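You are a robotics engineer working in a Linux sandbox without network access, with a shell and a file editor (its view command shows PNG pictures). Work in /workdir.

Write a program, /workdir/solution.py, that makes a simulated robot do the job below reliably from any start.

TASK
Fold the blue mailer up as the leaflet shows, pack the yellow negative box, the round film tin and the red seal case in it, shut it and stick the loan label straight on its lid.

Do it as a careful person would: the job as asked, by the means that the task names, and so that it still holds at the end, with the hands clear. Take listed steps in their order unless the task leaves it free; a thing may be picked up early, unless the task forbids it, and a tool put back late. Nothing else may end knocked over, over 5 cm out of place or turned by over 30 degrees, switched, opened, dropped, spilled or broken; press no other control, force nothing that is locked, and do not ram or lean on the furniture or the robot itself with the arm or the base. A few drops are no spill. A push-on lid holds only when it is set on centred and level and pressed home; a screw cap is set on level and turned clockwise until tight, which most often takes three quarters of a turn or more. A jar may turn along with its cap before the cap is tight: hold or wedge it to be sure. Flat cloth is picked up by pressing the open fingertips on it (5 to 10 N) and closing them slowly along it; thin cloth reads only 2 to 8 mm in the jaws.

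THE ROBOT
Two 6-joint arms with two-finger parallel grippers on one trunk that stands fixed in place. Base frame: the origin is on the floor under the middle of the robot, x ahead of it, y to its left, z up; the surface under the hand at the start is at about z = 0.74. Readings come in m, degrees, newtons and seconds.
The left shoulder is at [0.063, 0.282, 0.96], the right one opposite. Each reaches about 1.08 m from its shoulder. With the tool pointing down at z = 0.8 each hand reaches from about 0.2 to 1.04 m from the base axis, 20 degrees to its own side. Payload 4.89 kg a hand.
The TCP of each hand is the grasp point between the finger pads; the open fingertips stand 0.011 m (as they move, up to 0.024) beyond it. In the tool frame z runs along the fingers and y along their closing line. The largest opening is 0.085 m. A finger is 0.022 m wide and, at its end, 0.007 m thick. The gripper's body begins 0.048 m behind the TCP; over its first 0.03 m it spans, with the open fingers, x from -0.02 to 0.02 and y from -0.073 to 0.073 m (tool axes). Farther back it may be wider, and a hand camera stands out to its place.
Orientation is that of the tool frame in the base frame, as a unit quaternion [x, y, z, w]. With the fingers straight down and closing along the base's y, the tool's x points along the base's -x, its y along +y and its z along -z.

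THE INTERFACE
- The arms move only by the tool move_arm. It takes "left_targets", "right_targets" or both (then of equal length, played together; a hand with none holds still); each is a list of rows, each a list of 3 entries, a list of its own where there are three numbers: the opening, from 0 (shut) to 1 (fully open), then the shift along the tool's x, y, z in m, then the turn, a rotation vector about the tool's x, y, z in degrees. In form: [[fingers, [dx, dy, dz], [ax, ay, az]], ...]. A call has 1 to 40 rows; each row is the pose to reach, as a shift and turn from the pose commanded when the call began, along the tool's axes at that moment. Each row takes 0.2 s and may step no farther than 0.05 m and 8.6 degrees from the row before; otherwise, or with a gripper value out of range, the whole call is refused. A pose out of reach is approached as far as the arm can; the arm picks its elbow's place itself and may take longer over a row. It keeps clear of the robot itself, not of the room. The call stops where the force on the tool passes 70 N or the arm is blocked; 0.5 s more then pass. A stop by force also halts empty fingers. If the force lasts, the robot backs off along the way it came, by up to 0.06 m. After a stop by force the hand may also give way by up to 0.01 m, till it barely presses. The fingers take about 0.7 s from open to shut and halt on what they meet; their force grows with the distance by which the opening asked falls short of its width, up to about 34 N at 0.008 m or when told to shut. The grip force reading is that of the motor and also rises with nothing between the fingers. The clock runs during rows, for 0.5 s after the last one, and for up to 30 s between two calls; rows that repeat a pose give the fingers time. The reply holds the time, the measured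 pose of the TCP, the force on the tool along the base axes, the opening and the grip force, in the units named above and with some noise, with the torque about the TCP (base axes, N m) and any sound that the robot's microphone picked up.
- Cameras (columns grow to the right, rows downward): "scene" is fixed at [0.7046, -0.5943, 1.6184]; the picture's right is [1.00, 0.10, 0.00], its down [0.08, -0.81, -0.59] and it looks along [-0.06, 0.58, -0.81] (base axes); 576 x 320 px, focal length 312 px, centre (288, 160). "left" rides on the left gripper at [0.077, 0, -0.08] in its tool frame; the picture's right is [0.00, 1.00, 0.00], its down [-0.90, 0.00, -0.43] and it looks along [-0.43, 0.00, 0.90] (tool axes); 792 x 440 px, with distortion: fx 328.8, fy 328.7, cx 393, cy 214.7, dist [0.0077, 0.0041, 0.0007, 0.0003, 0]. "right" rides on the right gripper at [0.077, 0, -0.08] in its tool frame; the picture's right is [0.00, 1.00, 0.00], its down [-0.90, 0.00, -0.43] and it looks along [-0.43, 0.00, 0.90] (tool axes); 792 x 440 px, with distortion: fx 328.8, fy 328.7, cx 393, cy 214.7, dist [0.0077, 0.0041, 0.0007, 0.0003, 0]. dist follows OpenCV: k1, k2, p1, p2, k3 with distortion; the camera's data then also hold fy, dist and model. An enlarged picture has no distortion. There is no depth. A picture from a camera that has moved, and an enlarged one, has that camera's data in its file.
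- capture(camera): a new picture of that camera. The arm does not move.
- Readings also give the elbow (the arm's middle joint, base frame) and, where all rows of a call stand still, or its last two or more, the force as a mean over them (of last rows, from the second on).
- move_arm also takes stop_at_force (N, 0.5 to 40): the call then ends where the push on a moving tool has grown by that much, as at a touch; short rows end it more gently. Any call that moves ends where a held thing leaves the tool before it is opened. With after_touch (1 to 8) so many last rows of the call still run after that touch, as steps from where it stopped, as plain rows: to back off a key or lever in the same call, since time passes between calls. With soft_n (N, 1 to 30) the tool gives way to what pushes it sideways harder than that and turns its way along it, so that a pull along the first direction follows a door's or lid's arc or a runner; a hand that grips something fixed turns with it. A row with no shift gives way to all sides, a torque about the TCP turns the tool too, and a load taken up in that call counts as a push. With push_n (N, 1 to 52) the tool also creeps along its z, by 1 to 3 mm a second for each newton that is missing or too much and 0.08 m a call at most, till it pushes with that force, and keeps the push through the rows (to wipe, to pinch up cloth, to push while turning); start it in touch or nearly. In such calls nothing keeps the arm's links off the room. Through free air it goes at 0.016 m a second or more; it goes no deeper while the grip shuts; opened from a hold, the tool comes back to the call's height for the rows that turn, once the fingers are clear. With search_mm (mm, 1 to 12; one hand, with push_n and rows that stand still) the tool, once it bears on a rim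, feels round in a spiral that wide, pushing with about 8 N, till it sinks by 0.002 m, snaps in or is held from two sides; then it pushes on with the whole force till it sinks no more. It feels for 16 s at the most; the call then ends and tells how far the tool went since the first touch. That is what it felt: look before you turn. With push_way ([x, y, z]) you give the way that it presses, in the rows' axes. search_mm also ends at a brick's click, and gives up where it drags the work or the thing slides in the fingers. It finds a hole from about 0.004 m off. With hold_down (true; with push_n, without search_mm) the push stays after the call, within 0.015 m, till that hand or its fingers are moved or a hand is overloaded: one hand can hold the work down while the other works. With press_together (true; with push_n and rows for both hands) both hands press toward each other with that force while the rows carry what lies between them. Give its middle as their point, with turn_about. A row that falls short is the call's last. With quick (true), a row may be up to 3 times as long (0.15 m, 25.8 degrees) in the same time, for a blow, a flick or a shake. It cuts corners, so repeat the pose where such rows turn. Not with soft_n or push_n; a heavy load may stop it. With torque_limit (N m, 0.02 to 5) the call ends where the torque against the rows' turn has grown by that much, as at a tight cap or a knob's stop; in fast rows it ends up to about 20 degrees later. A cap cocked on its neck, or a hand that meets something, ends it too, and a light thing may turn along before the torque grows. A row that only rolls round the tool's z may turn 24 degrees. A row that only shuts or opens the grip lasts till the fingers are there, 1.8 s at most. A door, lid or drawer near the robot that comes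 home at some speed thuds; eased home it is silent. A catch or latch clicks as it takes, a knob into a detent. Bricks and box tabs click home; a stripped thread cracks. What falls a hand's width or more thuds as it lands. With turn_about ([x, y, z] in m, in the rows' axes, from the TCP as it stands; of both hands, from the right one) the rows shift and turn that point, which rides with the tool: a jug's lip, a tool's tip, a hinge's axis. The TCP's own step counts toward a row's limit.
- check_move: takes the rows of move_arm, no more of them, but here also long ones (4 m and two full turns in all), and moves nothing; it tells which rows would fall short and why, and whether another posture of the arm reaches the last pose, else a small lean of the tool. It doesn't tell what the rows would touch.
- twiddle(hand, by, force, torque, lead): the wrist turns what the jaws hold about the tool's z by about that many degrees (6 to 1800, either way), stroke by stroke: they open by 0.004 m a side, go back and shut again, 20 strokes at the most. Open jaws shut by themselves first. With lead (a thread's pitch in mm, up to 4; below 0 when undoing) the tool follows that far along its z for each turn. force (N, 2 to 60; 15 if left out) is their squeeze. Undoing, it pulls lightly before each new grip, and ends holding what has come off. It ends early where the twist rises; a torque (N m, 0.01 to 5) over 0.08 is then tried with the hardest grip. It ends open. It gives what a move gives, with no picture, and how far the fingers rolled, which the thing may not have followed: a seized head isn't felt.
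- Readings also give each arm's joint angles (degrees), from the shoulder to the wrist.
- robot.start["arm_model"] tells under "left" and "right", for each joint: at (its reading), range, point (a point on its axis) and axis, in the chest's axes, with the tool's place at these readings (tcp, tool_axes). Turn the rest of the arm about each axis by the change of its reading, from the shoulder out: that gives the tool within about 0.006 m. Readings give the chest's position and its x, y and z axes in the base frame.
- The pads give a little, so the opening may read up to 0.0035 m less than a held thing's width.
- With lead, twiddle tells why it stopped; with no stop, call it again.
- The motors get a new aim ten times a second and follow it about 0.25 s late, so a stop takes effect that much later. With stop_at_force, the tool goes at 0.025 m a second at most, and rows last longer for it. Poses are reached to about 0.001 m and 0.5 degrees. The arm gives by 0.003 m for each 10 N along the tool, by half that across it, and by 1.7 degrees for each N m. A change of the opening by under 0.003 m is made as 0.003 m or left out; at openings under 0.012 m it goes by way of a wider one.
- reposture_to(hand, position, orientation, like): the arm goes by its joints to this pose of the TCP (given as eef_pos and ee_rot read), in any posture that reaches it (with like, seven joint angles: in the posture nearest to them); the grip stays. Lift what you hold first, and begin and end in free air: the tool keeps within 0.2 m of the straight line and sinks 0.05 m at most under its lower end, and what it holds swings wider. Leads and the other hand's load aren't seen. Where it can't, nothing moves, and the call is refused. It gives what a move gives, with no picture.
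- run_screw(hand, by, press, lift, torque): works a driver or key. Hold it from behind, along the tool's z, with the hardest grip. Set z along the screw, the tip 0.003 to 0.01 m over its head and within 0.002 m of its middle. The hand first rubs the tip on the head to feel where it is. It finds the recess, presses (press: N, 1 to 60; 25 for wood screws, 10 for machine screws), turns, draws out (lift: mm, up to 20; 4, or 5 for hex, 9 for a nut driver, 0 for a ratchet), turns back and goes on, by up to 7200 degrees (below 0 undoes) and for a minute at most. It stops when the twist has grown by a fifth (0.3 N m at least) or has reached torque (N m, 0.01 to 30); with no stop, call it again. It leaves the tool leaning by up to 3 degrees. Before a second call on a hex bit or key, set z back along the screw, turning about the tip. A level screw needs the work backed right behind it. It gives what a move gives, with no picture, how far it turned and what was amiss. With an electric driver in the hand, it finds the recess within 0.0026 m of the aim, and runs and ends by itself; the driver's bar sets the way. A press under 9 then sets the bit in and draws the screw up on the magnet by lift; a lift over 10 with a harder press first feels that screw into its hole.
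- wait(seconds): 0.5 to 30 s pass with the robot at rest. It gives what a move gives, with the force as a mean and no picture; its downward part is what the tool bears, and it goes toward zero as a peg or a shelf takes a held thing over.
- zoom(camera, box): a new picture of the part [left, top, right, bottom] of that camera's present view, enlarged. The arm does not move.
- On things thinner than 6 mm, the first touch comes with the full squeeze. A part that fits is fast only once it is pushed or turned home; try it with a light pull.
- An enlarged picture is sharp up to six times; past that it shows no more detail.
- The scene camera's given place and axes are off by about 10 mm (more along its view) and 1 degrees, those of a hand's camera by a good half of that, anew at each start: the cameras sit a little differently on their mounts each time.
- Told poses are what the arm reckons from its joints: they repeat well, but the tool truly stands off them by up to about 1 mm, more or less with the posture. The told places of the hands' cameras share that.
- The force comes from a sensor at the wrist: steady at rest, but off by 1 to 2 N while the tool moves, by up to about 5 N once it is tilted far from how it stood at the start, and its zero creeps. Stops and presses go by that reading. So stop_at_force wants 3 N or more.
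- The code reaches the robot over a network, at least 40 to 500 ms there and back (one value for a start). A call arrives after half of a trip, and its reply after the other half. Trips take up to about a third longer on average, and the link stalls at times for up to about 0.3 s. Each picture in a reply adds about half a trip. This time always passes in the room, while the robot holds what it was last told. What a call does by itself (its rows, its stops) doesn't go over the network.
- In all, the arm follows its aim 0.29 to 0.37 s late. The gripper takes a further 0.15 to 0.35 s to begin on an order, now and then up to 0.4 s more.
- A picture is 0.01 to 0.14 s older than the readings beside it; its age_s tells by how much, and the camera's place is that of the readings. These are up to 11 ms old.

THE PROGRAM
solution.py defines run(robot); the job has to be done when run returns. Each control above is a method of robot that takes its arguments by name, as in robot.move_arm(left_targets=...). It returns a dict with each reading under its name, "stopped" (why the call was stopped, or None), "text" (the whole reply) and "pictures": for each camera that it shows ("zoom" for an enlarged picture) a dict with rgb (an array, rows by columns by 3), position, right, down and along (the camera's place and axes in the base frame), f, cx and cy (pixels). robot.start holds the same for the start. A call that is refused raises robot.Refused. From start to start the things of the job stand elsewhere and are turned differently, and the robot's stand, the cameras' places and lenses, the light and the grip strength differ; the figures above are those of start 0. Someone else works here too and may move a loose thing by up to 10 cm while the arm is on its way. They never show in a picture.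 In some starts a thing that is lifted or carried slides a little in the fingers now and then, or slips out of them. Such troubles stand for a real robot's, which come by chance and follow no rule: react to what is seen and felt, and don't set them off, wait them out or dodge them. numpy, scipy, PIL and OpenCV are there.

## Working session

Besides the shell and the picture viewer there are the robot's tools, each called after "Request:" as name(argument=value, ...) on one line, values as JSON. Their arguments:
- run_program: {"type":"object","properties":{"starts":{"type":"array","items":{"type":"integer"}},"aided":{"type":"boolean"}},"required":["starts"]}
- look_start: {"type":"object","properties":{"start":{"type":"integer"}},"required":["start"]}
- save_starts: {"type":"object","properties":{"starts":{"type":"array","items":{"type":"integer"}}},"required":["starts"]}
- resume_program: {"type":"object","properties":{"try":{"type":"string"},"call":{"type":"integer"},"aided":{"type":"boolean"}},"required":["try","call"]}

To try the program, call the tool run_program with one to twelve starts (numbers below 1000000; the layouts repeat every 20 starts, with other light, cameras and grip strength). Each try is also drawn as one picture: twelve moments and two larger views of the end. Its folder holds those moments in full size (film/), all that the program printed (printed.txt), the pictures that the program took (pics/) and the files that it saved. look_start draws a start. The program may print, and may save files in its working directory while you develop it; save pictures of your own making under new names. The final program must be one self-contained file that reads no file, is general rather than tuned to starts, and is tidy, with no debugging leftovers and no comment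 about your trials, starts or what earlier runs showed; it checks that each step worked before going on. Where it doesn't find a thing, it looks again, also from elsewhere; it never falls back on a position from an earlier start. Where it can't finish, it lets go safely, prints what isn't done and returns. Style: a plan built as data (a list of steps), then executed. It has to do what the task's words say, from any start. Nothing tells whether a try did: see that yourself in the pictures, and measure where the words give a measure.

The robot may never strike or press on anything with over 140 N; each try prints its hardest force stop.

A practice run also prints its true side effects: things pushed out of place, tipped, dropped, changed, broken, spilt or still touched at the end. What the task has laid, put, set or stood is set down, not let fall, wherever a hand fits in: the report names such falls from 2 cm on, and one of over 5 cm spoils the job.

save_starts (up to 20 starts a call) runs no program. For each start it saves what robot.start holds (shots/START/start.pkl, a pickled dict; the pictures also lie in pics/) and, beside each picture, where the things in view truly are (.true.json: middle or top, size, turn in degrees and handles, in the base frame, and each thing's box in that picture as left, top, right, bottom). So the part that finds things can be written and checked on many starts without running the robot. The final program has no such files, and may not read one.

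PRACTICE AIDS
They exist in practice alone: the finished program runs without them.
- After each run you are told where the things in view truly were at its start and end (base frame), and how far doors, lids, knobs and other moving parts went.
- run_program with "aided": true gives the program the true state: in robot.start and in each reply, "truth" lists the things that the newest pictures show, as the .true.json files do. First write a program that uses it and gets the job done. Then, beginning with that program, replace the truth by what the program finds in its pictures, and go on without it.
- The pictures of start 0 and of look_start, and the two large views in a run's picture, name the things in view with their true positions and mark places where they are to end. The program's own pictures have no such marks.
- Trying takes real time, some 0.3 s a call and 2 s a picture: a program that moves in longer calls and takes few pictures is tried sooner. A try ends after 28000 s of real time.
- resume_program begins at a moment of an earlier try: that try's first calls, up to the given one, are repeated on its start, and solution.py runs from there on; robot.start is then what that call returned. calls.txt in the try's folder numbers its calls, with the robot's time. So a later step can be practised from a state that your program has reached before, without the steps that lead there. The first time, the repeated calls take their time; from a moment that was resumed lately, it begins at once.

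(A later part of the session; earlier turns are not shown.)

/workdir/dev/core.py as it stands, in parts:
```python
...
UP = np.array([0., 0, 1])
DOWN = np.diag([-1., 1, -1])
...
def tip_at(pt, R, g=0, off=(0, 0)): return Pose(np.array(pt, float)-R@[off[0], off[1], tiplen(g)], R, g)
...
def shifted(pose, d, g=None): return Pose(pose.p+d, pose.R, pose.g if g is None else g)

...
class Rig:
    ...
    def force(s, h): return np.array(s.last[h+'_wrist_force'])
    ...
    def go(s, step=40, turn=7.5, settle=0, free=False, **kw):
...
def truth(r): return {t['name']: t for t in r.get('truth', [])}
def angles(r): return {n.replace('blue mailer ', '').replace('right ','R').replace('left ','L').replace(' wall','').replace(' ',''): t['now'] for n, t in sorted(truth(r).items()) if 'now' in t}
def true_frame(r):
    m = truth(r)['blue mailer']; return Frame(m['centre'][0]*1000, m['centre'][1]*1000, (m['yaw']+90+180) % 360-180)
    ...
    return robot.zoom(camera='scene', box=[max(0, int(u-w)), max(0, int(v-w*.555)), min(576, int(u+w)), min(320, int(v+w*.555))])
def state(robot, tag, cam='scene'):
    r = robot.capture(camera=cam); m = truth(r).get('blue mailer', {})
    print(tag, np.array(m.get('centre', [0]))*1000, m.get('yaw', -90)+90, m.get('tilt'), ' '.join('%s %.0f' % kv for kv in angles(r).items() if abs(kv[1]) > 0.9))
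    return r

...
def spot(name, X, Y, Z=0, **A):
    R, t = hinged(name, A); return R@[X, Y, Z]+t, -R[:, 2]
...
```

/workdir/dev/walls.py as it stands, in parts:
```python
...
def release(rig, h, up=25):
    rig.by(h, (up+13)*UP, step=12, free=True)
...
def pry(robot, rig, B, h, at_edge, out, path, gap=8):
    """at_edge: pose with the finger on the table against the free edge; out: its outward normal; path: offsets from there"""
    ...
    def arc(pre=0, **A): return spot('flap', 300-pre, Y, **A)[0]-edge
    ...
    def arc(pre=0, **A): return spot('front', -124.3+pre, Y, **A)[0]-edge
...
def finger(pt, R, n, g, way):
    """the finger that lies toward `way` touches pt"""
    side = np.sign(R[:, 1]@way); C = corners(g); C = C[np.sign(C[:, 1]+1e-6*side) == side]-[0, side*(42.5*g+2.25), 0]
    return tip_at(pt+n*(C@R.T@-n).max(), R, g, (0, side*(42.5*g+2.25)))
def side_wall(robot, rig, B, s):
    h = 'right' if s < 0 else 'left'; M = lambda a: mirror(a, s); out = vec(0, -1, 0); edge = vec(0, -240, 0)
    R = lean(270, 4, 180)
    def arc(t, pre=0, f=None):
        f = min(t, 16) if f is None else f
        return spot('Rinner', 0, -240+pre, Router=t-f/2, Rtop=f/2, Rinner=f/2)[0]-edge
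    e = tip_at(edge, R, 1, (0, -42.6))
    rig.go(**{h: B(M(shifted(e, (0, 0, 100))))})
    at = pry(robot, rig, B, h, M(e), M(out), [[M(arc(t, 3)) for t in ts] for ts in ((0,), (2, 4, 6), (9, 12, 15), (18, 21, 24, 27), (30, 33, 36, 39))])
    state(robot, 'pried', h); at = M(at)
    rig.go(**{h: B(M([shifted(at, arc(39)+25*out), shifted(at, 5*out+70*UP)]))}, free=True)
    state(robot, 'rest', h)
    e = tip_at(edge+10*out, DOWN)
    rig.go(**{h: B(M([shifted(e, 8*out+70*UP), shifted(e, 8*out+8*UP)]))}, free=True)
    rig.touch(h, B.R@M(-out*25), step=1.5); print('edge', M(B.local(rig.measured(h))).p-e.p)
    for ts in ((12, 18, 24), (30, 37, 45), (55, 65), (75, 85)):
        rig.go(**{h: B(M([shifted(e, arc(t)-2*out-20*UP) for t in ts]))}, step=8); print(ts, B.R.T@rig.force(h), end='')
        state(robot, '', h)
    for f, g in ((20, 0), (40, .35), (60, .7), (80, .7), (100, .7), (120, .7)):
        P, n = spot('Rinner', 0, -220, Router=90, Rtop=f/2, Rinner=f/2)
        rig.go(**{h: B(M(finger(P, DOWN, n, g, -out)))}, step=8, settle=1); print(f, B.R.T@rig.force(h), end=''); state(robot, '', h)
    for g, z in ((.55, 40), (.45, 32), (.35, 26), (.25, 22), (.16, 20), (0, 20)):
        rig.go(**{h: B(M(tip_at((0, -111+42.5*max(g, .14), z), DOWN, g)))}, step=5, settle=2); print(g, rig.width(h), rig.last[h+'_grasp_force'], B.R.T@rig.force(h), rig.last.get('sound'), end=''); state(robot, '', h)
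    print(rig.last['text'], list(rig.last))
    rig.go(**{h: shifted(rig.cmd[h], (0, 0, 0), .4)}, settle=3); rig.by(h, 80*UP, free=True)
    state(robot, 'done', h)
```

Request:
resume_program(try="015_start6", call=175, aided=true)

```text
start 6: the program ran to its end; ended at 320 s after 98 calls; force stops 0; side effects: none; picture: runs/016_start6/film.png
truly, at the start (base frame, m): blue mailer middle [0.654, -0.052, 0.741], turned -94.0 degrees; yellow negative box middle [0.72, 0.295, 0.753], turned -90.0 degrees; blue mailer inside top [0.658, -0.052, 0.743], turned -94.0 degrees; round film tin middle [0.639, 0.295, 0.753], turned -90.0 degrees; red seal case middle [0.558, 0.295, 0.753], turned -90.0 degrees; loan label middle [0.679, -0.428, 0.815], turned -93.0 degrees; blue mailer right outer wall middle [0.645, -0.191, 0.741], turned to 0.0 degrees (shut 90.0, open 0.0); blue mailer right wall top middle [0.642, -0.226, 0.741], turned to 0.0 degrees (shut 90.0, open 0.0); blue mailer right back ear middle [0.737, -0.19, 0.741], turned to 0.0 degrees (shut 90.0, open 0.0); blue mailer right inner wall middle [0.64, -0.26, 0.741], turned to 0.0 degrees (shut 90.0, open 0.0); blue mailer right front ear middle [0.554, -0.178, 0.741], turned to -0.0 degrees (shut 90.0, open 0.0); pine loan tray middle [0.64, 0.295, 0.745], turned -90.0 degrees; blue mailer back wall middle [0.747, -0.058, 0.741], turned to 0.0 degrees (shut 90.0, open 0.0); blue mailer front wall middle [0.561, -0.046, 0.741], turned to 0.0 degrees (shut 90.0, open 0.0); blue mailer right lid wing middle [0.831, -0.184, 0.741], turned to 0.0 degrees (shut 90.0, open 0.0); blue mailer lid middle [0.838, -0.064, 0.741], turned to 0.0 degrees (shut 90.0, open 0.0)
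truly, at the end (base frame, m): blue mailer middle [0.603, -0.051, 0.741], turned -92.0 degrees; yellow negative box middle [0.72, 0.295, 0.753], turned -90.0 degrees; blue mailer inside top [0.607, -0.052, 0.743], turned -92.0 degrees; round film tin middle [0.639, 0.295, 0.753], turned -90.0 degrees; red seal case middle [0.558, 0.295, 0.753], turned -90.0 degrees; loan label middle [0.679, -0.428, 0.815], turned -93.0 degrees; blue mailer left front ear middle [0.567, 0.056, 0.776], turned to 88.6 degrees (shut 90.0, open 0.0); blue mailer left back ear middle [0.654, 0.054, 0.779], turned to 84.5 degrees (shut 90.0, open 0.0); blue mailer right front ear middle [0.559, -0.156, 0.776], turned to 88.1 degrees (shut 90.0, open 0.0); blue mailer right back ear middle [0.645, -0.159, 0.779], turned to 87.3 degrees (shut 90.0, open 0.0); blue mailer left lid wing middle [0.727, 0.064, 0.85], turned to -0.5 degrees (shut 90.0, open 0.0); blue mailer left outer wall middle [0.608, 0.089, 0.742], turned to 0.7 degrees (shut 90.0, open 0.0); blue mailer front wall middle [0.536, -0.049, 0.772], turned to 79.1 degrees (shut 90.0, open 0.0); blue mailer left wall top middle [0.61, 0.123, 0.742], turned to -0.7 degrees (shut 90.0, open 0.0); blue mailer right lid wing middle [0.717, -0.176, 0.85], turned to 0.0 degrees (shut 90.0, open 0.0); blue mailer back wall middle [0.676, -0.054, 0.771], turned to 69.2 degrees (shut 90.0, open 0.0)
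truly, parts that move: blue mailer right outer wall turns from 90 (shut) to 0 (open) degrees: 0 at the start, 0 to 0 on the way, 0 at the end; blue mailer right wall top turns from 90 (shut) to 0 (open) degrees: 0 at the start, 0 to 0 on the way, -0 at the end; blue mailer right back ear turns from 90 (shut) to 0 (open) degrees: 0 at the start, -52.9 to 169.5 on the way, 87.3 at the end; blue mailer right inner wall turns from 90 (shut) to 0 (open) degrees: 0 at the start, 0 to 0 on the way, -0 at the end; blue mailer right front ear turns from 90 (shut) to 0 (open) degrees: -0 at the start, -64.6 to 171.2 on the way, 88.1 at the end; blue mailer back wall turns from 90 (shut) to 0 (open) degrees: 0 at the start, 0 to 154.1 on the way, 69.2 at the end; blue mailer front wall turns from 90 (shut) to 0 (open) degrees: 0 at the start, 0 to 157.8 on the way, 79.1 at the end; blue mailer right lid wing turns from 90 (shut) to 0 (open) degrees: 0 at the start, 0 to 0 on the way, 0 at the end
 Lfrontear 88 Rbackear 87 Rfrontear 88
100 [ 0.3 -0.2  0.4] [603. -51. 741.] -2.0 0 back 69 front 79 Lbackear 84 Lfrontear 88 Rbackear 87 Rfrontear 88
120 [-0.2 -0.3  0.3] [603. -51. 741.] -2.0 0 back 69 front 79 Lbackear 84 Lfrontear 88 Rbackear 87 Rfrontear 88
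0.55 46.800000000000004 0.1 [-0.1 -0.   0.5] None [603. -51. 741.] -2.0 0 back 69 front 79 Lbackear 84 Lfrontear 88 Rbackear 87 Rfrontear 88
0.45 38.0 0.1 [-0.1 -0.   0.1] None [603. -51. 741.] -2.0 0 back 69 front 79 Lbackear 84 Lfrontear 88 Rbackear 87 Rfrontear 88
0.35 30.0 0.0 [ 0.2 -0.2  0. ] None [603. -51. 741.] -2.0 0 back 69 front 79 Lbackear 84 Lfrontear 89 Rbackear 87 Rfrontear 88
0.25 20.8 0.1 [-0.4 -0.1  0.2] None [603. -51. 741.] -2.0 0 back 69 front 79 Lbackear 84 Lfrontear 89 Rbackear 87 Rfrontear 88
0.16 14.0 0.1 [ 0.1 -0.3  0.2] None [603. -51. 741.] -2.0 0 back 69 front 79 Lbackear 84 Lfrontear 89 Rbackear 87 Rfrontear 88
0 2.8 17.9 [-1.3 -0.2  0.5] None [603. -51. 741.] -2.0 0 back 69 front 79 Lbackear 84 Lfrontear 90 Rbackear 87 Rfrontear 88
clock: 313.5
left_eef_pos: [0.6046, 0.0538, 0.7848]
left_ee_rot: [0.02, 1.0, -0.002, 0.002]
left_wrist_force: [-1.3, -0.2, 0.5]
left_mean force: [-1.18, -0.29, 0.64]
left_moment: [0.06, 0.03, 0.04]
left_width: 0.0028
left_grasp_force: 17.9
left_joint angles: [22.1, 37.5, 0.0, 96.3, 134.1, 89.8, 19.8]
left_elbow: [0.2968, 0.3161, 1.297]
right_eef_pos: [0.5908, -0.1143, 0.7683]
right_ee_rot: [-0.686, 0.706, 0.12, 0.127]
right_wrist_force: [-4.7, -0.7, 28.7]
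right_mean force: [-4.58, -0.78, 28.75]
right_still pressing with: 30
right_moment: [-0.17, -0.09, -0.05]
right_width: 0.0
right_grasp_force: 12.9
right_joint angles: [9.3, 34.0, 0.0, 111.9, 150.1, 70.3, -78.3]
right_elbow: [0.293, -0.3748, 1.312]
left joints allow a turn about the tool's z of: [190.0, -150.0]
chest position: [-0.0006, 0.0001, 0.96]
chest axes: [[1.0, 0.0, 0.0007], [0.0, 1.0, -0.0001], [-0.0007, 0.0001, 1.0]] ['stopped', 'text', 'clock', 'left_eef_pos', 'left_ee_rot', 'left_wrist_force', 'left_mean force', 'left_moment', 'left_width', 'left_grasp_force', 'left_joint angles', 'left_elbow', 'right_eef_pos', 'right_ee_rot', 'right_wrist_force', 'right_mean force', 'right_still pressing with', 'right_moment', 'right_width', 'right_grasp_force', 'right_joint angles', 'right_elbow', "left joints allow a turn about the tool's z of", 'chest position', 'chest axes', 'truth', 'pictures']
done [603. -51. 741.] -2.0 0 back 69 front 79 Lbackear 84 Lfrontear 89 Rbackear 87 Rfrontear 88
```

```bash
cd /workdir; head -42 runs/016_start6/printed.txt | cut -c1-170
```

```text
ears [601. -51. 741.] -2.0 0 back 78 front 80 lid -14 Rbackear 87 Rfrontear 88
   sync right [-1.9 -0.1  1.3]
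(-15, 15, 45) [-1.2  0.5 -0.5]  [601. -50. 741.] -2.0 0 back 78 front 91 Lfrontear 42 Rbackear 87 Rfrontear 88
(70, 90) [-0.3  1.   0.6]  [601. -50. 741.] -2.0 0 back 78 front 92 Lbackear -24 Lfrontear 96 Rbackear 87 Rfrontear 88
(110, 130) [0.2 1.1 0.3]  [601. -50. 741.] -2.0 0 back 78 front 88 Lbackear -24 Lfrontear 130 Rbackear 87 Rfrontear 88
(145,) [ 0.3  0.7 -0.1]  [602. -50. 741.] -2.0 0 back 78 front 85 Lbackear -24 Lfrontear 142 Rbackear 87 Rfrontear 88
(160,) [0.9 1.  0.3]  [602. -50. 741.] -2.0 0 back 78 front 82 Lbackear -24 Lfrontear 155 Rbackear 87 Rfrontear 88
(175,) [ 0.9  0.6 -0.2]  [602. -50. 741.] -2.0 0 back 78 front 79 Lbackear -24 Lfrontear 171 Rbackear 87 Rfrontear 88
front ear [602. -50. 741.] -2.0 0 back 78 front 79 Lbackear -24 Lfrontear 89 Rbackear 87 Rfrontear 88
   sync left [1.5 1.4 0.4]
[ 1.  -0.2 -2.2]  [603. -51. 741.] -2.0 0 back 80 front 79 Lbackear -3 Lfrontear 89 Rbackear 87 Rfrontear 88
[ 1.6 -0.3 -3.3]  [603. -51. 741.] -2.0 0 back 81 front 79 Lbackear 25 Lfrontear 89 Rbackear 87 Rfrontear 88
[ 1.  -0.1 -3.1]  [603. -51. 741.] -2.0 0 back 82 front 79 Lbackear 51 Lfrontear 89 Rbackear 87 Rfrontear 88
[ 1.1  0.6 -2.8]  [603. -51. 741.] -2.0 0 back 82 front 79 Lbackear 76 Lfrontear 89 Rbackear 87 Rfrontear 88
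[ 0.7  0.2 -2.6]  [603. -51. 741.] -2.0 0 back 83 front 79 Lbackear 92 Lfrontear 89 Rbackear 87 Rfrontear 88
[ 0.5  0.1 -2.1]  [603. -51. 741.] -2.0 0 back 82 front 79 Lbackear 109 Lfrontear 89 Rbackear 87 Rfrontear 88
[ 0.2  0.7 -2.1]  [603. -51. 741.] -2.0 0 back 81 front 79 Lbackear 127 Lfrontear 89 Rbackear 87 Rfrontear 88
[ 0.1  0.3 -1.9]  [603. -51. 741.] -2.0 0 back 77 front 79 Lbackear 140 Lfrontear 89 lid -14 Rbackear 87 Rfrontear 88
[-0.2  0.4 -2.2]  [603. -51. 741.] -2.0 0 back 74 front 79 Lbackear 152 Lfrontear 89 lid -14 Rbackear 87 Rfrontear 88
[-0.2  0.3 -2.4]  [603. -51. 741.] -2.0 0 back 69 front 79 Lbackear 162 Lfrontear 89 lid -14 Rbackear 87 Rfrontear 88
back ear [603. -51. 741.] -2.0 0 back 69 front 79 Lbackear 84 Lfrontear 89 Rbackear 87 Rfrontear 88
back ear [603. -51. 741.] -2.0 0 back 69 front 79 Lbackear 84 Lfrontear 89 Rbackear 87 Rfrontear 88
   sync left [-1.1 -1.5 -0.2]
pry True True z -1.0 edge err [-1.  -1.1 -0.5] F [ 0.8  1.7 -0.7]
    [-0.9  8.2 -0.6]    [-0.8  7.1 -0.3]    [-0.3  4.4 -0.4]    [ 0.4  0.3 -0.9]    [ 0.1  0.5 -0.9]
pried [603. -51. 741.] -2.0 0 back 69 front 79 Lbackear 84 Lfrontear 88 Rbackear 87 Rfrontear 88
rest [603. -51. 741.] -2.0 0 back 69 front 79 Lfrontear 88 Rbackear 87 Rfrontear 88
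edge [-0.1 16.8  8.3]
(12, 18, 24) [ 0.2  0.  -0.5] [603. -51. 741.] -2.0 0 back 69 front 79 Rbackear 87 Rfrontear 88
(30, 37, 45) [ 0.   0.  -0.1] [603. -51. 741.] -2.0 0 back 69 front 79 Lfrontear 88 Rbackear 87 Rfrontear 88
(55, 65) [-0.   0.4  0. ] [603. -51. 741.] -2.0 0 back 69 front 79 Lbackear 84 Lfrontear 88 Rbackear 87 Rfrontear 88
(75, 85) [-0.   0.5  0.1] [603. -51. 741.] -2.0 0 back 69 front 79 Lbackear 84 Lfrontear 88 Rbackear 87 Rfrontear 88
20 [ 0.2  0.5 -0.3] [603. -51. 741.] -2.0 0 back 69 front 79 Lbackear 84 Lfrontear 88 Rbackear 87 Rfrontear 88
40 [-0.3  0.2  0. ] [603. -51. 741.] -2.0 0 back 69 front 79 Lbackear 84 Lfrontear 88 Rbackear 87 Rfrontear 88
60 [-0.2  0.1  0.7] [603. -51. 741.] -2.0 0 back 69 front 79 Lbackear 84 Lfrontear 88 Rbackear 87 Rfrontear 88
80 [0.3 0.  0.5] [603. -51. 741.] -2.0 0 back 69 front 79 Lbackear 84 Lfrontear 88 Rbackear 87 Rfrontear 88
100 [ 0.3 -0.2  0.4] [603. -51. 741.] -2.0 0 back 69 front 79 Lbackear 84 Lfrontear 88 Rbackear 87 Rfrontear 88
120 [-0.2 -0.3  0.3] [603. -51. 741.] -2.0 0 back 69 front 79 Lbackear 84 Lfrontear 88 Rbackear 87 Rfrontear 88
0.55 46.800000000000004 0.1 [-0.1 -0.   0.5] None [603. -51. 741.] -2.0 0 back 69 front 79 Lbackear 84 Lfrontear 88 Rbackear 87 Rfrontear 88
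0.45 38.0 0.1 [-0.1 -0.   0.1] None [603. -51. 741.] -2.0 0 back 69 front 79 Lbackear 84 Lfrontear 88 Rbackear 87 Rfrontear 88
0.35 30.0 0.0 [ 0.2 -0.2  0. ] None [603. -51. 741.] -2.0 0 back 69 front 79 Lbackear 84 Lfrontear 89 Rbackear 87 Rfrontear 88
0.25 20.8 0.1 [-0.4 -0.1  0.2] None [603. -51. 741.] -2.0 0 back 69 front 79 Lbackear 84 Lfrontear 89 Rbackear 87 Rfrontear 88
```

```bash
cd /workdir; python3 - <<'E'
s=open('dev/walls.py').read()
a=s.index("    def arc(t, pre=0, f=None):"); b=s.index("    for g, z in ((.55, 40)")
s=s[:a]+'''    def arc(t, f, pre=0): return spot('Rinner', 0, -240+pre, Router=t, Rtop=f/2, Rinner=f/2)[0]-edge
    e = tip_at(edge, R, 1, (0, -42.6))
    rig.go(**{h: B(M(shifted(e, (0, 0, 100))))})
    at = pry(robot, rig, B, h, M(e), M(out), [[M(arc(0, t, 7)) for t in ts] for ts in ((0,), (2, 4, 6), (9, 12, 15), (20, 25, 30), (35, 40, 45), (50, 55, 60, 65))])
    state(robot, 'pried', h); at = M(at)
    rig.go(**{h: B(M([shifted(at, arc(0, 65)+20*out), shifted(at, 70*UP)]))}, free=True)
    state(robot, 'rest', h)
    e = tip_at(edge+10*out, DOWN)
    rig.go(**{h: B(M([shifted(e, 3*out+70*UP), shifted(e, 3*out+6*UP)]))}, free=True)
    for ts in (((0, 22), (0, 30), (2, 42)), ((6, 52), (12, 55)), ((20, 55), (30, 55))):
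        rig.go(**{h: B(M([shifted(e, arc(*t)-20*UP) for t in ts]))}, step=8); print(ts, B.R.T@rig.force(h), end='')
        state(robot, '', h)
    for t, f, g in ((45, 55, 0), (60, 55, 0), (75, 55, .35), (90, 55, .7), (90, 80, .7), (90, 100, .7), (90, 120, .7)):
        P, n = spot('Rinner', 0, -220, Router=t, Rtop=f/2, Rinner=f/2)
        rig.go(**{h: B(M(finger(P, DOWN, n, g, -out)))}, step=8, settle=1); print(t, f, B.R.T@rig.force(h), end=''); state(robot, '', h)
'''+s[b:]
s=s.replace("    print(rig.last['text'], list(rig.last))\n","").replace("rig.last.get('sound')","[v for k, v in rig.last.items() if 'sound' in k or 'hear' in k]")
open('dev/walls.py','w').write(s)
s=open('dev/core.py').read()
s=s.replace("return {n.replace('blue mailer ', '').replace('right ','R').replace('left ','L').replace(' wall','').replace(' ',''): t['now']","return {n.replace('blue mailer ', '').replace('right ','R').replace('left ','L').replace('wall','').replace('front ear','fear').replace('back ear','bear').replace('lid wing','wing').replace('tuck ','').replace(' ',''): t['now']")
s=s.replace("""    print(tag, np.array(m.get('centre', [0]))*1000, m.get('yaw', -90)+90, m.get('tilt'), ' '.join('%s %.0f' % kv for kv in angles(r).items() if abs(kv[1]) > 0.9))""","""    A = angles(r); ch = {k: v for k, v in A.items() if abs(v-SEEN.get(k, 0)) > 0.9}; SEEN.update(ch)
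    c = '%s %s %s' % (np.array(m.get('centre', [0]))*1000, m.get('yaw', -90)+90, m.get('tilt'))
    print(tag, c if c != SEEN.get('c') else '', ' '.join('%s %.0f' % kv for kv in ch.items())); SEEN['c'] = c""").replace("def state(","SEEN = {}\ndef state(")
open('dev/core.py','w').write(s)
E
cat dev/core.py dev/walls.py - > solution.py <<'E'
def run(robot):
    rig = Rig(robot)
    rig.cmd['right'] = shifted(rig.cmd['right'], -13*UP)
    B = true_frame(state(robot, 'ears', 'left'))
    side_wall(robot, rig, B, 1)
    release(rig, 'right', 100)
E
grep -n zoom runs/016_start6/calls.txt
```

```text
36:36 51.8 s zoom
55:55 66.6 s zoom
126:126 151.3 s zoom
174:174 206.4 s zoom
222:222 258.7 s zoom
```

Request:
resume_program(try="016_start6", call=222, aided=true)

```text
start 6: the program ran to its end; ended at 316 s after 52 calls; force stops 0; side effects: loan box left inner is still touched; picture: runs/017_start6/film.png
truly, at the start (base frame, m): blue mailer middle [0.654, -0.052, 0.741], turned -94.0 degrees; yellow negative box middle [0.72, 0.295, 0.753], turned -90.0 degrees; blue mailer inside top [0.658, -0.052, 0.743], turned -94.0 degrees; round film tin middle [0.639, 0.295, 0.753], turned -90.0 degrees; red seal case middle [0.558, 0.295, 0.753], turned -90.0 degrees; loan label middle [0.679, -0.428, 0.815], turned -93.0 degrees; blue mailer right outer wall middle [0.645, -0.191, 0.741], turned to 0.0 degrees (shut 90.0, open 0.0); blue mailer right wall top middle [0.642, -0.226, 0.741], turned to 0.0 degrees (shut 90.0, open 0.0); blue mailer right back ear middle [0.737, -0.19, 0.741], turned to 0.0 degrees (shut 90.0, open 0.0); blue mailer right inner wall middle [0.64, -0.26, 0.741], turned to 0.0 degrees (shut 90.0, open 0.0); blue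 mailer right front ear middle [0.554, -0.178, 0.741], turned to -0.0 degrees (shut 90.0, open 0.0); pine loan tray middle [0.64, 0.295, 0.745], turned -90.0 degrees; blue mailer back wall middle [0.747, -0.058, 0.741], turned to 0.0 degrees (shut 90.0, open 0.0); blue mailer front wall middle [0.561, -0.046, 0.741], turned to 0.0 degrees (shut 90.0, open 0.0); blue mailer right lid wing middle [0.831, -0.184, 0.741], turned to 0.0 degrees (shut 90.0, open 0.0); blue mailer lid middle [0.838, -0.064, 0.741], turned to 0.0 degrees (shut 90.0, open 0.0)
truly, at the end (base frame, m): blue mailer middle [0.603, -0.051, 0.741], turned -92.0 degrees; yellow negative box middle [0.72, 0.295, 0.753], turned -90.0 degrees; blue mailer inside top [0.607, -0.052, 0.743], turned -92.0 degrees; round film tin middle [0.639, 0.295, 0.753], turned -90.0 degrees; red seal case middle [0.558, 0.295, 0.753], turned -90.0 degrees; loan label middle [0.679, -0.428, 0.815], turned -93.0 degrees; blue mailer left inner wall middle [0.609, 0.081, 0.822], turned to 66.3 degrees (shut 90.0, open 0.0); blue mailer left wall top middle [0.609, 0.098, 0.794], turned to 8.7 degrees (shut 90.0, open 0.0); blue mailer left back ear middle [0.652, 0.054, 0.778], turned to 84.5 degrees (shut 90.0, open 0.0); blue mailer left front ear middle [0.567, 0.056, 0.776], turned to 88.6 degrees (shut 90.0, open 0.0); blue mailer left outer wall middle [0.609, 0.077, 0.766], turned to 51.4 degrees (shut 90.0, open 0.0); blue mailer right front ear middle [0.559, -0.156, 0.776], turned to 88.0 degrees (shut 90.0, open 0.0); blue mailer left lid wing middle [0.719, 0.064, 0.854], turned to -0.5 degrees (shut 90.0, open 0.0); blue mailer right back ear middle [0.643, -0.159, 0.778], turned to 87.2 degrees (shut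 90.0, open 0.0); blue mailer front wall middle [0.536, -0.049, 0.772], turned to 78.8 degrees (shut 90.0, open 0.0); blue mailer right lid wing middle [0.709, -0.176, 0.854], turned to 0.0 degrees (shut 90.0, open 0.0)
truly, parts that move: blue mailer right outer wall turns from 90 (shut) to 0 (open) degrees: 0 at the start, 0 to 0 on the way, 0 at the end; blue mailer right wall top turns from 90 (shut) to 0 (open) degrees: 0 at the start, 0 to 0 on the way, -0 at the end; blue mailer right back ear turns from 90 (shut) to 0 (open) degrees: 0 at the start, 0 to 87.3 on the way, 87.2 at the end; blue mailer right inner wall turns from 90 (shut) to 0 (open) degrees: 0 at the start, 0 to 0 on the way, -0 at the end; blue mailer right front ear turns from 90 (shut) to 0 (open) degrees: -0 at the start, -0 to 88.1 on the way, 88 at the end; blue mailer back wall turns from 90 (shut) to 0 (open) degrees: 0 at the start, 0 to 82.7 on the way, 73.5 at the end; blue mailer front wall turns from 90 (shut) to 0 (open) degrees: 0 at the start, 0 to 91.8 on the way, 78.8 at the end; blue mailer right lid wing turns from 90 (shut) to 0 (open) degrees: 0 at the start, 0 to 0 on the way, 0 at the end
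ears [603. -51. 741.] -2.0 0 back 69 front 79 Lbear 84 Lfear 89 Rbear 87 Rfear 88
pry True True z -0.6 edge err [-0.2 -1.3 -0.2] F [-0.3  1.7 -0.5]
    [ 0.7 15.  -0.6]    [-0.3 13.8 -0.1]    [-0.8 12.5  1.1]    [ 0.3 10.3  2.3]    [0.1 7.7 3.4]    [0.1 4.3 3.1]
pried [603. -53. 741.] -2.0 0 Linner 52 Ltop 13
rest  Linner 22 Ltop -1
((0, 22), (0, 30), (2, 42)) [0.9 2.  0.6]  Linner 38 Louter 1 Ltop 6
((6, 52), (12, 55)) [-1.   2.1  0.1]  Linner 48 Louter 10 Ltop 11
((20, 55), (30, 55)) [-0.9  1.8  0.4]  Linner 51 Louter 27 Ltop 12
45 55 [0.1 1.6 0.3]  Linner 49 Louter 43
60 55 [0.4 1.1 1. ] [604. -53. 741.] -2.0 0 Linner 47 Louter 59 Ltop 11
75 55 [-0.1  1.3  1. ]  Linner 46 Louter 75
90 55 [0.4 0.8 1.9]  Lbear 91 Lfear 91 Louter 90
90 80 [-0.   0.9  2.3]  Lbear 95 Lfear 98 Linner 65 Louter 92 Ltop 14
90 100 [1.  0.3 2.3]  Lbear 96 Lfear 102 Linner 85
90 120 [-2.1 -1.4  7.1]  Lbear 93 Lfear 96 Linner 103 Ltop 12
0.55 50.8 8.6 [-1.2 -4.4 15. ] []  Lbear 89 Lfear 90 Linner 107 Louter 90
0.45 47.199999999999996 15.2 [-7.  -9.4 29.9] []  Linner 108 Ltop 13
0.35 44.8 16.1 [ -6.4 -16.8  37.9] []  back 71 Ltop 15
!! stopped in row 3 (left hand): the held thing left the tool; the commanded pose is now the measured one []
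0.25 38.800000000000004 4.3 [-5.6  1.7 11.7] []  Lbear 92 Lfear 91 Linner 106
0.16 35.6 23.4 [-13.2 -25.9  56.6] []  back 72 Lbear 89 Lfear 90 Linner 110 Ltop 18
0 34.8 22.7 [ -9.4 -28.2  53.1] []  Ltop 21
   sync left [ 0.7 -1.  -4. ]
done [604. -51. 741.] -2.0 0 back 74 Lbear 85 Lfear 89 Linner 66 Louter 52 Ltop 9
```

```bash
cd /workdir; ls; cat dev/core.py
```

```text
dev
pics
runs
shots
solution.py
start0
view
import json, math, pickle
from collections import namedtuple
import numpy as np
import cv2
from scipy.spatial.transform import Rotation as Rot
np.set_printoptions(precision=1, suppress=True, linewidth=200)

HANDS = ('left', 'right')
UP = np.array([0., 0, 1])
DOWN = np.diag([-1., 1, -1])
Pose = namedtuple('Pose', 'p R g')
def vec(*a): return np.array(a, float)
def Rx(d): return Rot.from_euler('x', d, degrees=True).as_matrix()
def Ry(d): return Rot.from_euler('y', d, degrees=True).as_matrix()
def Rz(d): return Rot.from_euler('z', d, degrees=True).as_matrix()
def cos(d): return math.cos(math.radians(d))
def sin(d): return math.sin(math.radians(d))
def lean(toward=0, by=0, camera=180): return Rz(toward)@Ry(by)@Rz(camera-180-toward)@DOWN
def tiplen(g): return float(np.interp(g, [0, .25, .5, .75, 1], [23.6, 23.6, 22, 17.6, 10.6]))
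def corners(g): return np.array([(x, s*(42.5*g+y), z) for x in (-11, 11) for s in (-1, 1) for y, z in ((0, 0), (4.5, 0), (10, -6))])
def tip_at(pt, R, g=0, off=(0, 0)): return Pose(np.array(pt, float)-R@[off[0], off[1], tiplen(g)], R, g)
def against(pt, R, n=UP, g=0):
    n = np.array(n, float); return tip_at(np.array(pt)+n*(corners(g)@R.T@-n).max(), R, g)
def shifted(pose, d, g=None): return Pose(pose.p+d, pose.R, pose.g if g is None else g)

class Frame:
    def __init__(s, x, y, yaw, z=740.): s.o = vec(x, y, z); s.yaw = yaw; s.R = Rz(yaw)
    def __call__(s, a):
        if isinstance(a, Pose): return Pose(s.o+s.R@a.p, s.R@a.R, a.g)
        if isinstance(a, list): return [s(b) for b in a]
        return s.o+np.asarray(a)@s.R.T
    def local(s, a):
        if isinstance(a, Pose): return Pose(s.R.T@(a.p-s.o), s.R.T@a.R, a.g)
        return (np.asarray(a)-s.o)@s.R
def tip_of(pose, off=(0, 0)): return pose.p+pose.R@[off[0], off[1], tiplen(pose.g)]

class Rig:
    def __init__(s, robot):
        s.robot = robot; s.last = robot.start if 'left_eef_pos' in robot.start else robot.wait(seconds=0.5); s.cmd = {}
        for h in HANDS: s.cmd[h] = s.measured(h, min(1.0, round(s.last[h+'_width']/.085, 2)))
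    def measured(s, h, g=None):
        return Pose(1000*np.array(s.last[h+'_eef_pos']), Rot.from_quat(s.last[h+'_ee_rot']).as_matrix(), s.cmd[h].g if g is None else g)
    def force(s, h): return np.array(s.last[h+'_wrist_force'])
    def width(s, h): return 1000*s.last[h+'_width']
    def sync(s, h): s.cmd[h] = s.measured(h)
    def rows(s, paths, step, turn):
        prev = {h: s.cmd[h] for h in paths}; out = {h: [] for h in paths}
        for i in range(max(map(len, paths.values()))):
            aim = {h: v[min(i, len(v)-1)] for h, v in paths.items()}
            spin = {h: Rot.from_matrix(prev[h].R.T@aim[h].R).as_rotvec() for h in paths}
            n = max(1, *(math.ceil(max(np.linalg.norm(aim[h].p-prev[h].p)/step, np.degrees(np.linalg.norm(spin[h]))/turn)-1e-6) for h in paths))
            for h in paths:
                a, b = prev[h], aim[h]
                out[h] += [Pose(a.p+(b.p-a.p)*k/n, a.R@Rot.from_rotvec(spin[h]*k/n).as_matrix(), b.g) for k in range(1, n+1)]
            prev = aim
        return out
    def relative(s, h, rows):
        p0, R0, _ = s.cmd[h]
        return [[float(g), (R0.T@(p-p0)/1000).tolist(), Rot.from_matrix(R0.T@R).as_rotvec(degrees=True).tolist()] for p, R, g in rows]
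    def check(s, **kw):
        return s.robot.check_move(**{h+'_targets': s.relative(h, v if isinstance(v, list) else [v]) for h, v in kw.items()})['text']
    def go(s, step=40, turn=7.5, settle=0, free=False, **kw):
        paths = {h: kw.pop(h) for h in HANDS if h in kw}
        rows = s.rows({h: v if isinstance(v, list) else [v] for h, v in paths.items()}, step, turn)
        for v in rows.values(): v += [v[-1]]*(settle+free)
        while any(rows.values()):
            n = 1
            while n < min(40, *map(len, rows.values())) and all(Rot.from_matrix(s.cmd[h].R.T@v[n].R).magnitude() < 2.8 for h, v in rows.items()): n += 1
            s.last = r = s.robot.move_arm(**{h+'_targets': s.relative(h, v[:n]) for h, v in rows.items()}, **kw)
            cut = bool(r['stopped']) or 'out of reach' in r['text'] or 'stopped in row' in r['text']
            for h, v in rows.items():
                s.cmd[h] = v[n-1]
                if cut or 'push_n' in kw: s.sync(h)
            if cut:
                if 'as much as was asked' not in str(r['stopped']): print('!!', r['stopped'], [l[:200] for l in r['text'].split('\n') if 'reach' in l])
                return False
            rows = {h: v[n:] for h, v in rows.items()}
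        if free:
            for h in paths:
                e = s.measured(h).p-s.cmd[h].p
                if np.linalg.norm(e) > 1.5: print('   sync', h, e)
                s.sync(h)
        return True
    def touch(s, h, d, force=4, step=2):
        return not s.go(**{h: shifted(s.cmd[h], d)}, step=step, stop_at_force=force)
    def bear(s, h, N, n=8):
        s.go(**{h: [s.cmd[h]]*n}, push_n=N, push_way=(s.cmd[h].R.T@-UP).tolist(), hold_down=True)
        s.cmd[h] = shifted(s.cmd[h], -UP*N/2.3)
    def by(s, h, d, **kw): return s.go(**{h: shifted(s.cmd[h], d)}, **kw)

def truth(r): return {t['name']: t for t in r.get('truth', [])}
def angles(r): return {n.replace('blue mailer ', '').replace('right ','R').replace('left ','L').replace('wall','').replace('front ear','fear').replace('back ear','bear').replace('lid wing','wing').replace('tuck ','').replace(' ',''): t['now'] for n, t in sorted(truth(r).items()) if 'now' in t}
def true_frame(r):
    m = truth(r)['blue mailer']; return Frame(m['centre'][0]*1000, m['centre'][1]*1000, (m['yaw']+90+180) % 360-180)
def zoomat(robot, P, size=260):
    pic = robot.capture(camera='scene')['pictures']['scene'] if not hasattr(robot, '_sc') else robot._sc
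    robot._sc = pic
    d = np.array(P)/1000-pic['position']; z = d@pic['along']
    u = pic['cx']+pic['f']*(d@pic['right'])/z; v = pic['cy']+pic['f']*(d@pic['down'])/z; w = pic['f']*size/1000/z
    return robot.zoom(camera='scene', box=[max(0, int(u-w)), max(0, int(v-w*.555)), min(576, int(u+w)), min(320, int(v+w*.555))])
SEEN = {}
def state(robot, tag, cam='scene'):
    r = robot.capture(camera=cam); m = truth(r).get('blue mailer', {})
    A = angles(r); ch = {k: v for k, v in A.items() if abs(v-SEEN.get(k, 0)) > 0.9}; SEEN.update(ch)
    c = '%s %s %s' % (np.array(m.get('centre', [0]))*1000, m.get('yaw', -90)+90, m.get('tilt'))
    print(tag, c if c != SEEN.get('c') else '', ' '.join('%s %.0f' % kv for kv in ch.items())); SEEN['c'] = c
    return r

def sym(p): return p+[(x, -y) for x, y in p[::-1]]
PANELS = {'base': (None, None, None, sym([(-61.5, 108.3), (61.5, 108.3)])),
 'front': ('base', (-61.5, 0), (-1, 0), sym([(-124.3, 105), (-61.5, 105)])),
 'back': ('base', (61.5, 0), (1, 0), sym([(61.5, 105), (124.5, 105)])),
 'lid': ('back', (124.5, 0), (1, 0), sym([(124.5, 98), (244, 98)])),
 'flap': ('lid', (244, 0), (1, 0), sym([(244, 92), (282, 92), (295, 86), (300, 73)]))}
for n, s in (('L', 1), ('R', -1)):
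    m = lambda p: [(x, s*y) for x, y in p]
    PANELS[n+'fear'] = ('front', (0, s*104.7), (0, s), m([(-64, 104.7), (-64, 160), (-67, 162.7), (-107, 162.7), (-119.5, 138), (-122, 104.7)]))
    PANELS[n+'bear'] = ('back', (0, s*104.7), (0, s), m([(64, 104.7), (64, 160), (67, 162.7), (107, 162.7), (119.5, 138), (122, 104.7)]))
    PANELS[n+'outer'] = ('base', (0, s*108.3), (0, s), m([(-62.5, 108.3), (-62.5, 171.4), (62.5, 171.4), (62.5, 108.3)]))
    PANELS[n+'top'] = (n+'outer', (0, s*171.4), (0, s), m([(-58, 171.4), (-58, 178), (58, 178), (58, 171.4)]))
    PANELS[n+'inner'] = (n+'top', (0, s*178), (0, s), m([(-58, 178), (-55.5, 240), (55.5, 240), (58, 178)]))
    PANELS[n+'wing'] = ('lid', (0, s*97.3), (0, s), m([(127, 97.3), (129, 108), (140, 123), (157, 138), (178, 151), (218, 151), (237, 97.3)]))
def hinged(name, A):
    parent, o, d, _ = PANELS[name]
    if parent is None: return np.eye(3), np.zeros(3)
    o = vec(*o, 1.5); R = Rot.from_rotvec(np.cross([*d, 0], UP)*math.radians(A.get(name, 0))).as_matrix()
    Rp, tp = hinged(parent, A); return Rp@R, Rp@(o-R@o)+tp
def spot(name, X, Y, Z=0, **A):
    R, t = hinged(name, A); return R@[X, Y, Z]+t, -R[:, 2]
def push(name, X, Y, R, g=0, **A):
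    P, n = spot(name, X, Y, **A); return against(P, R, n, g)
```

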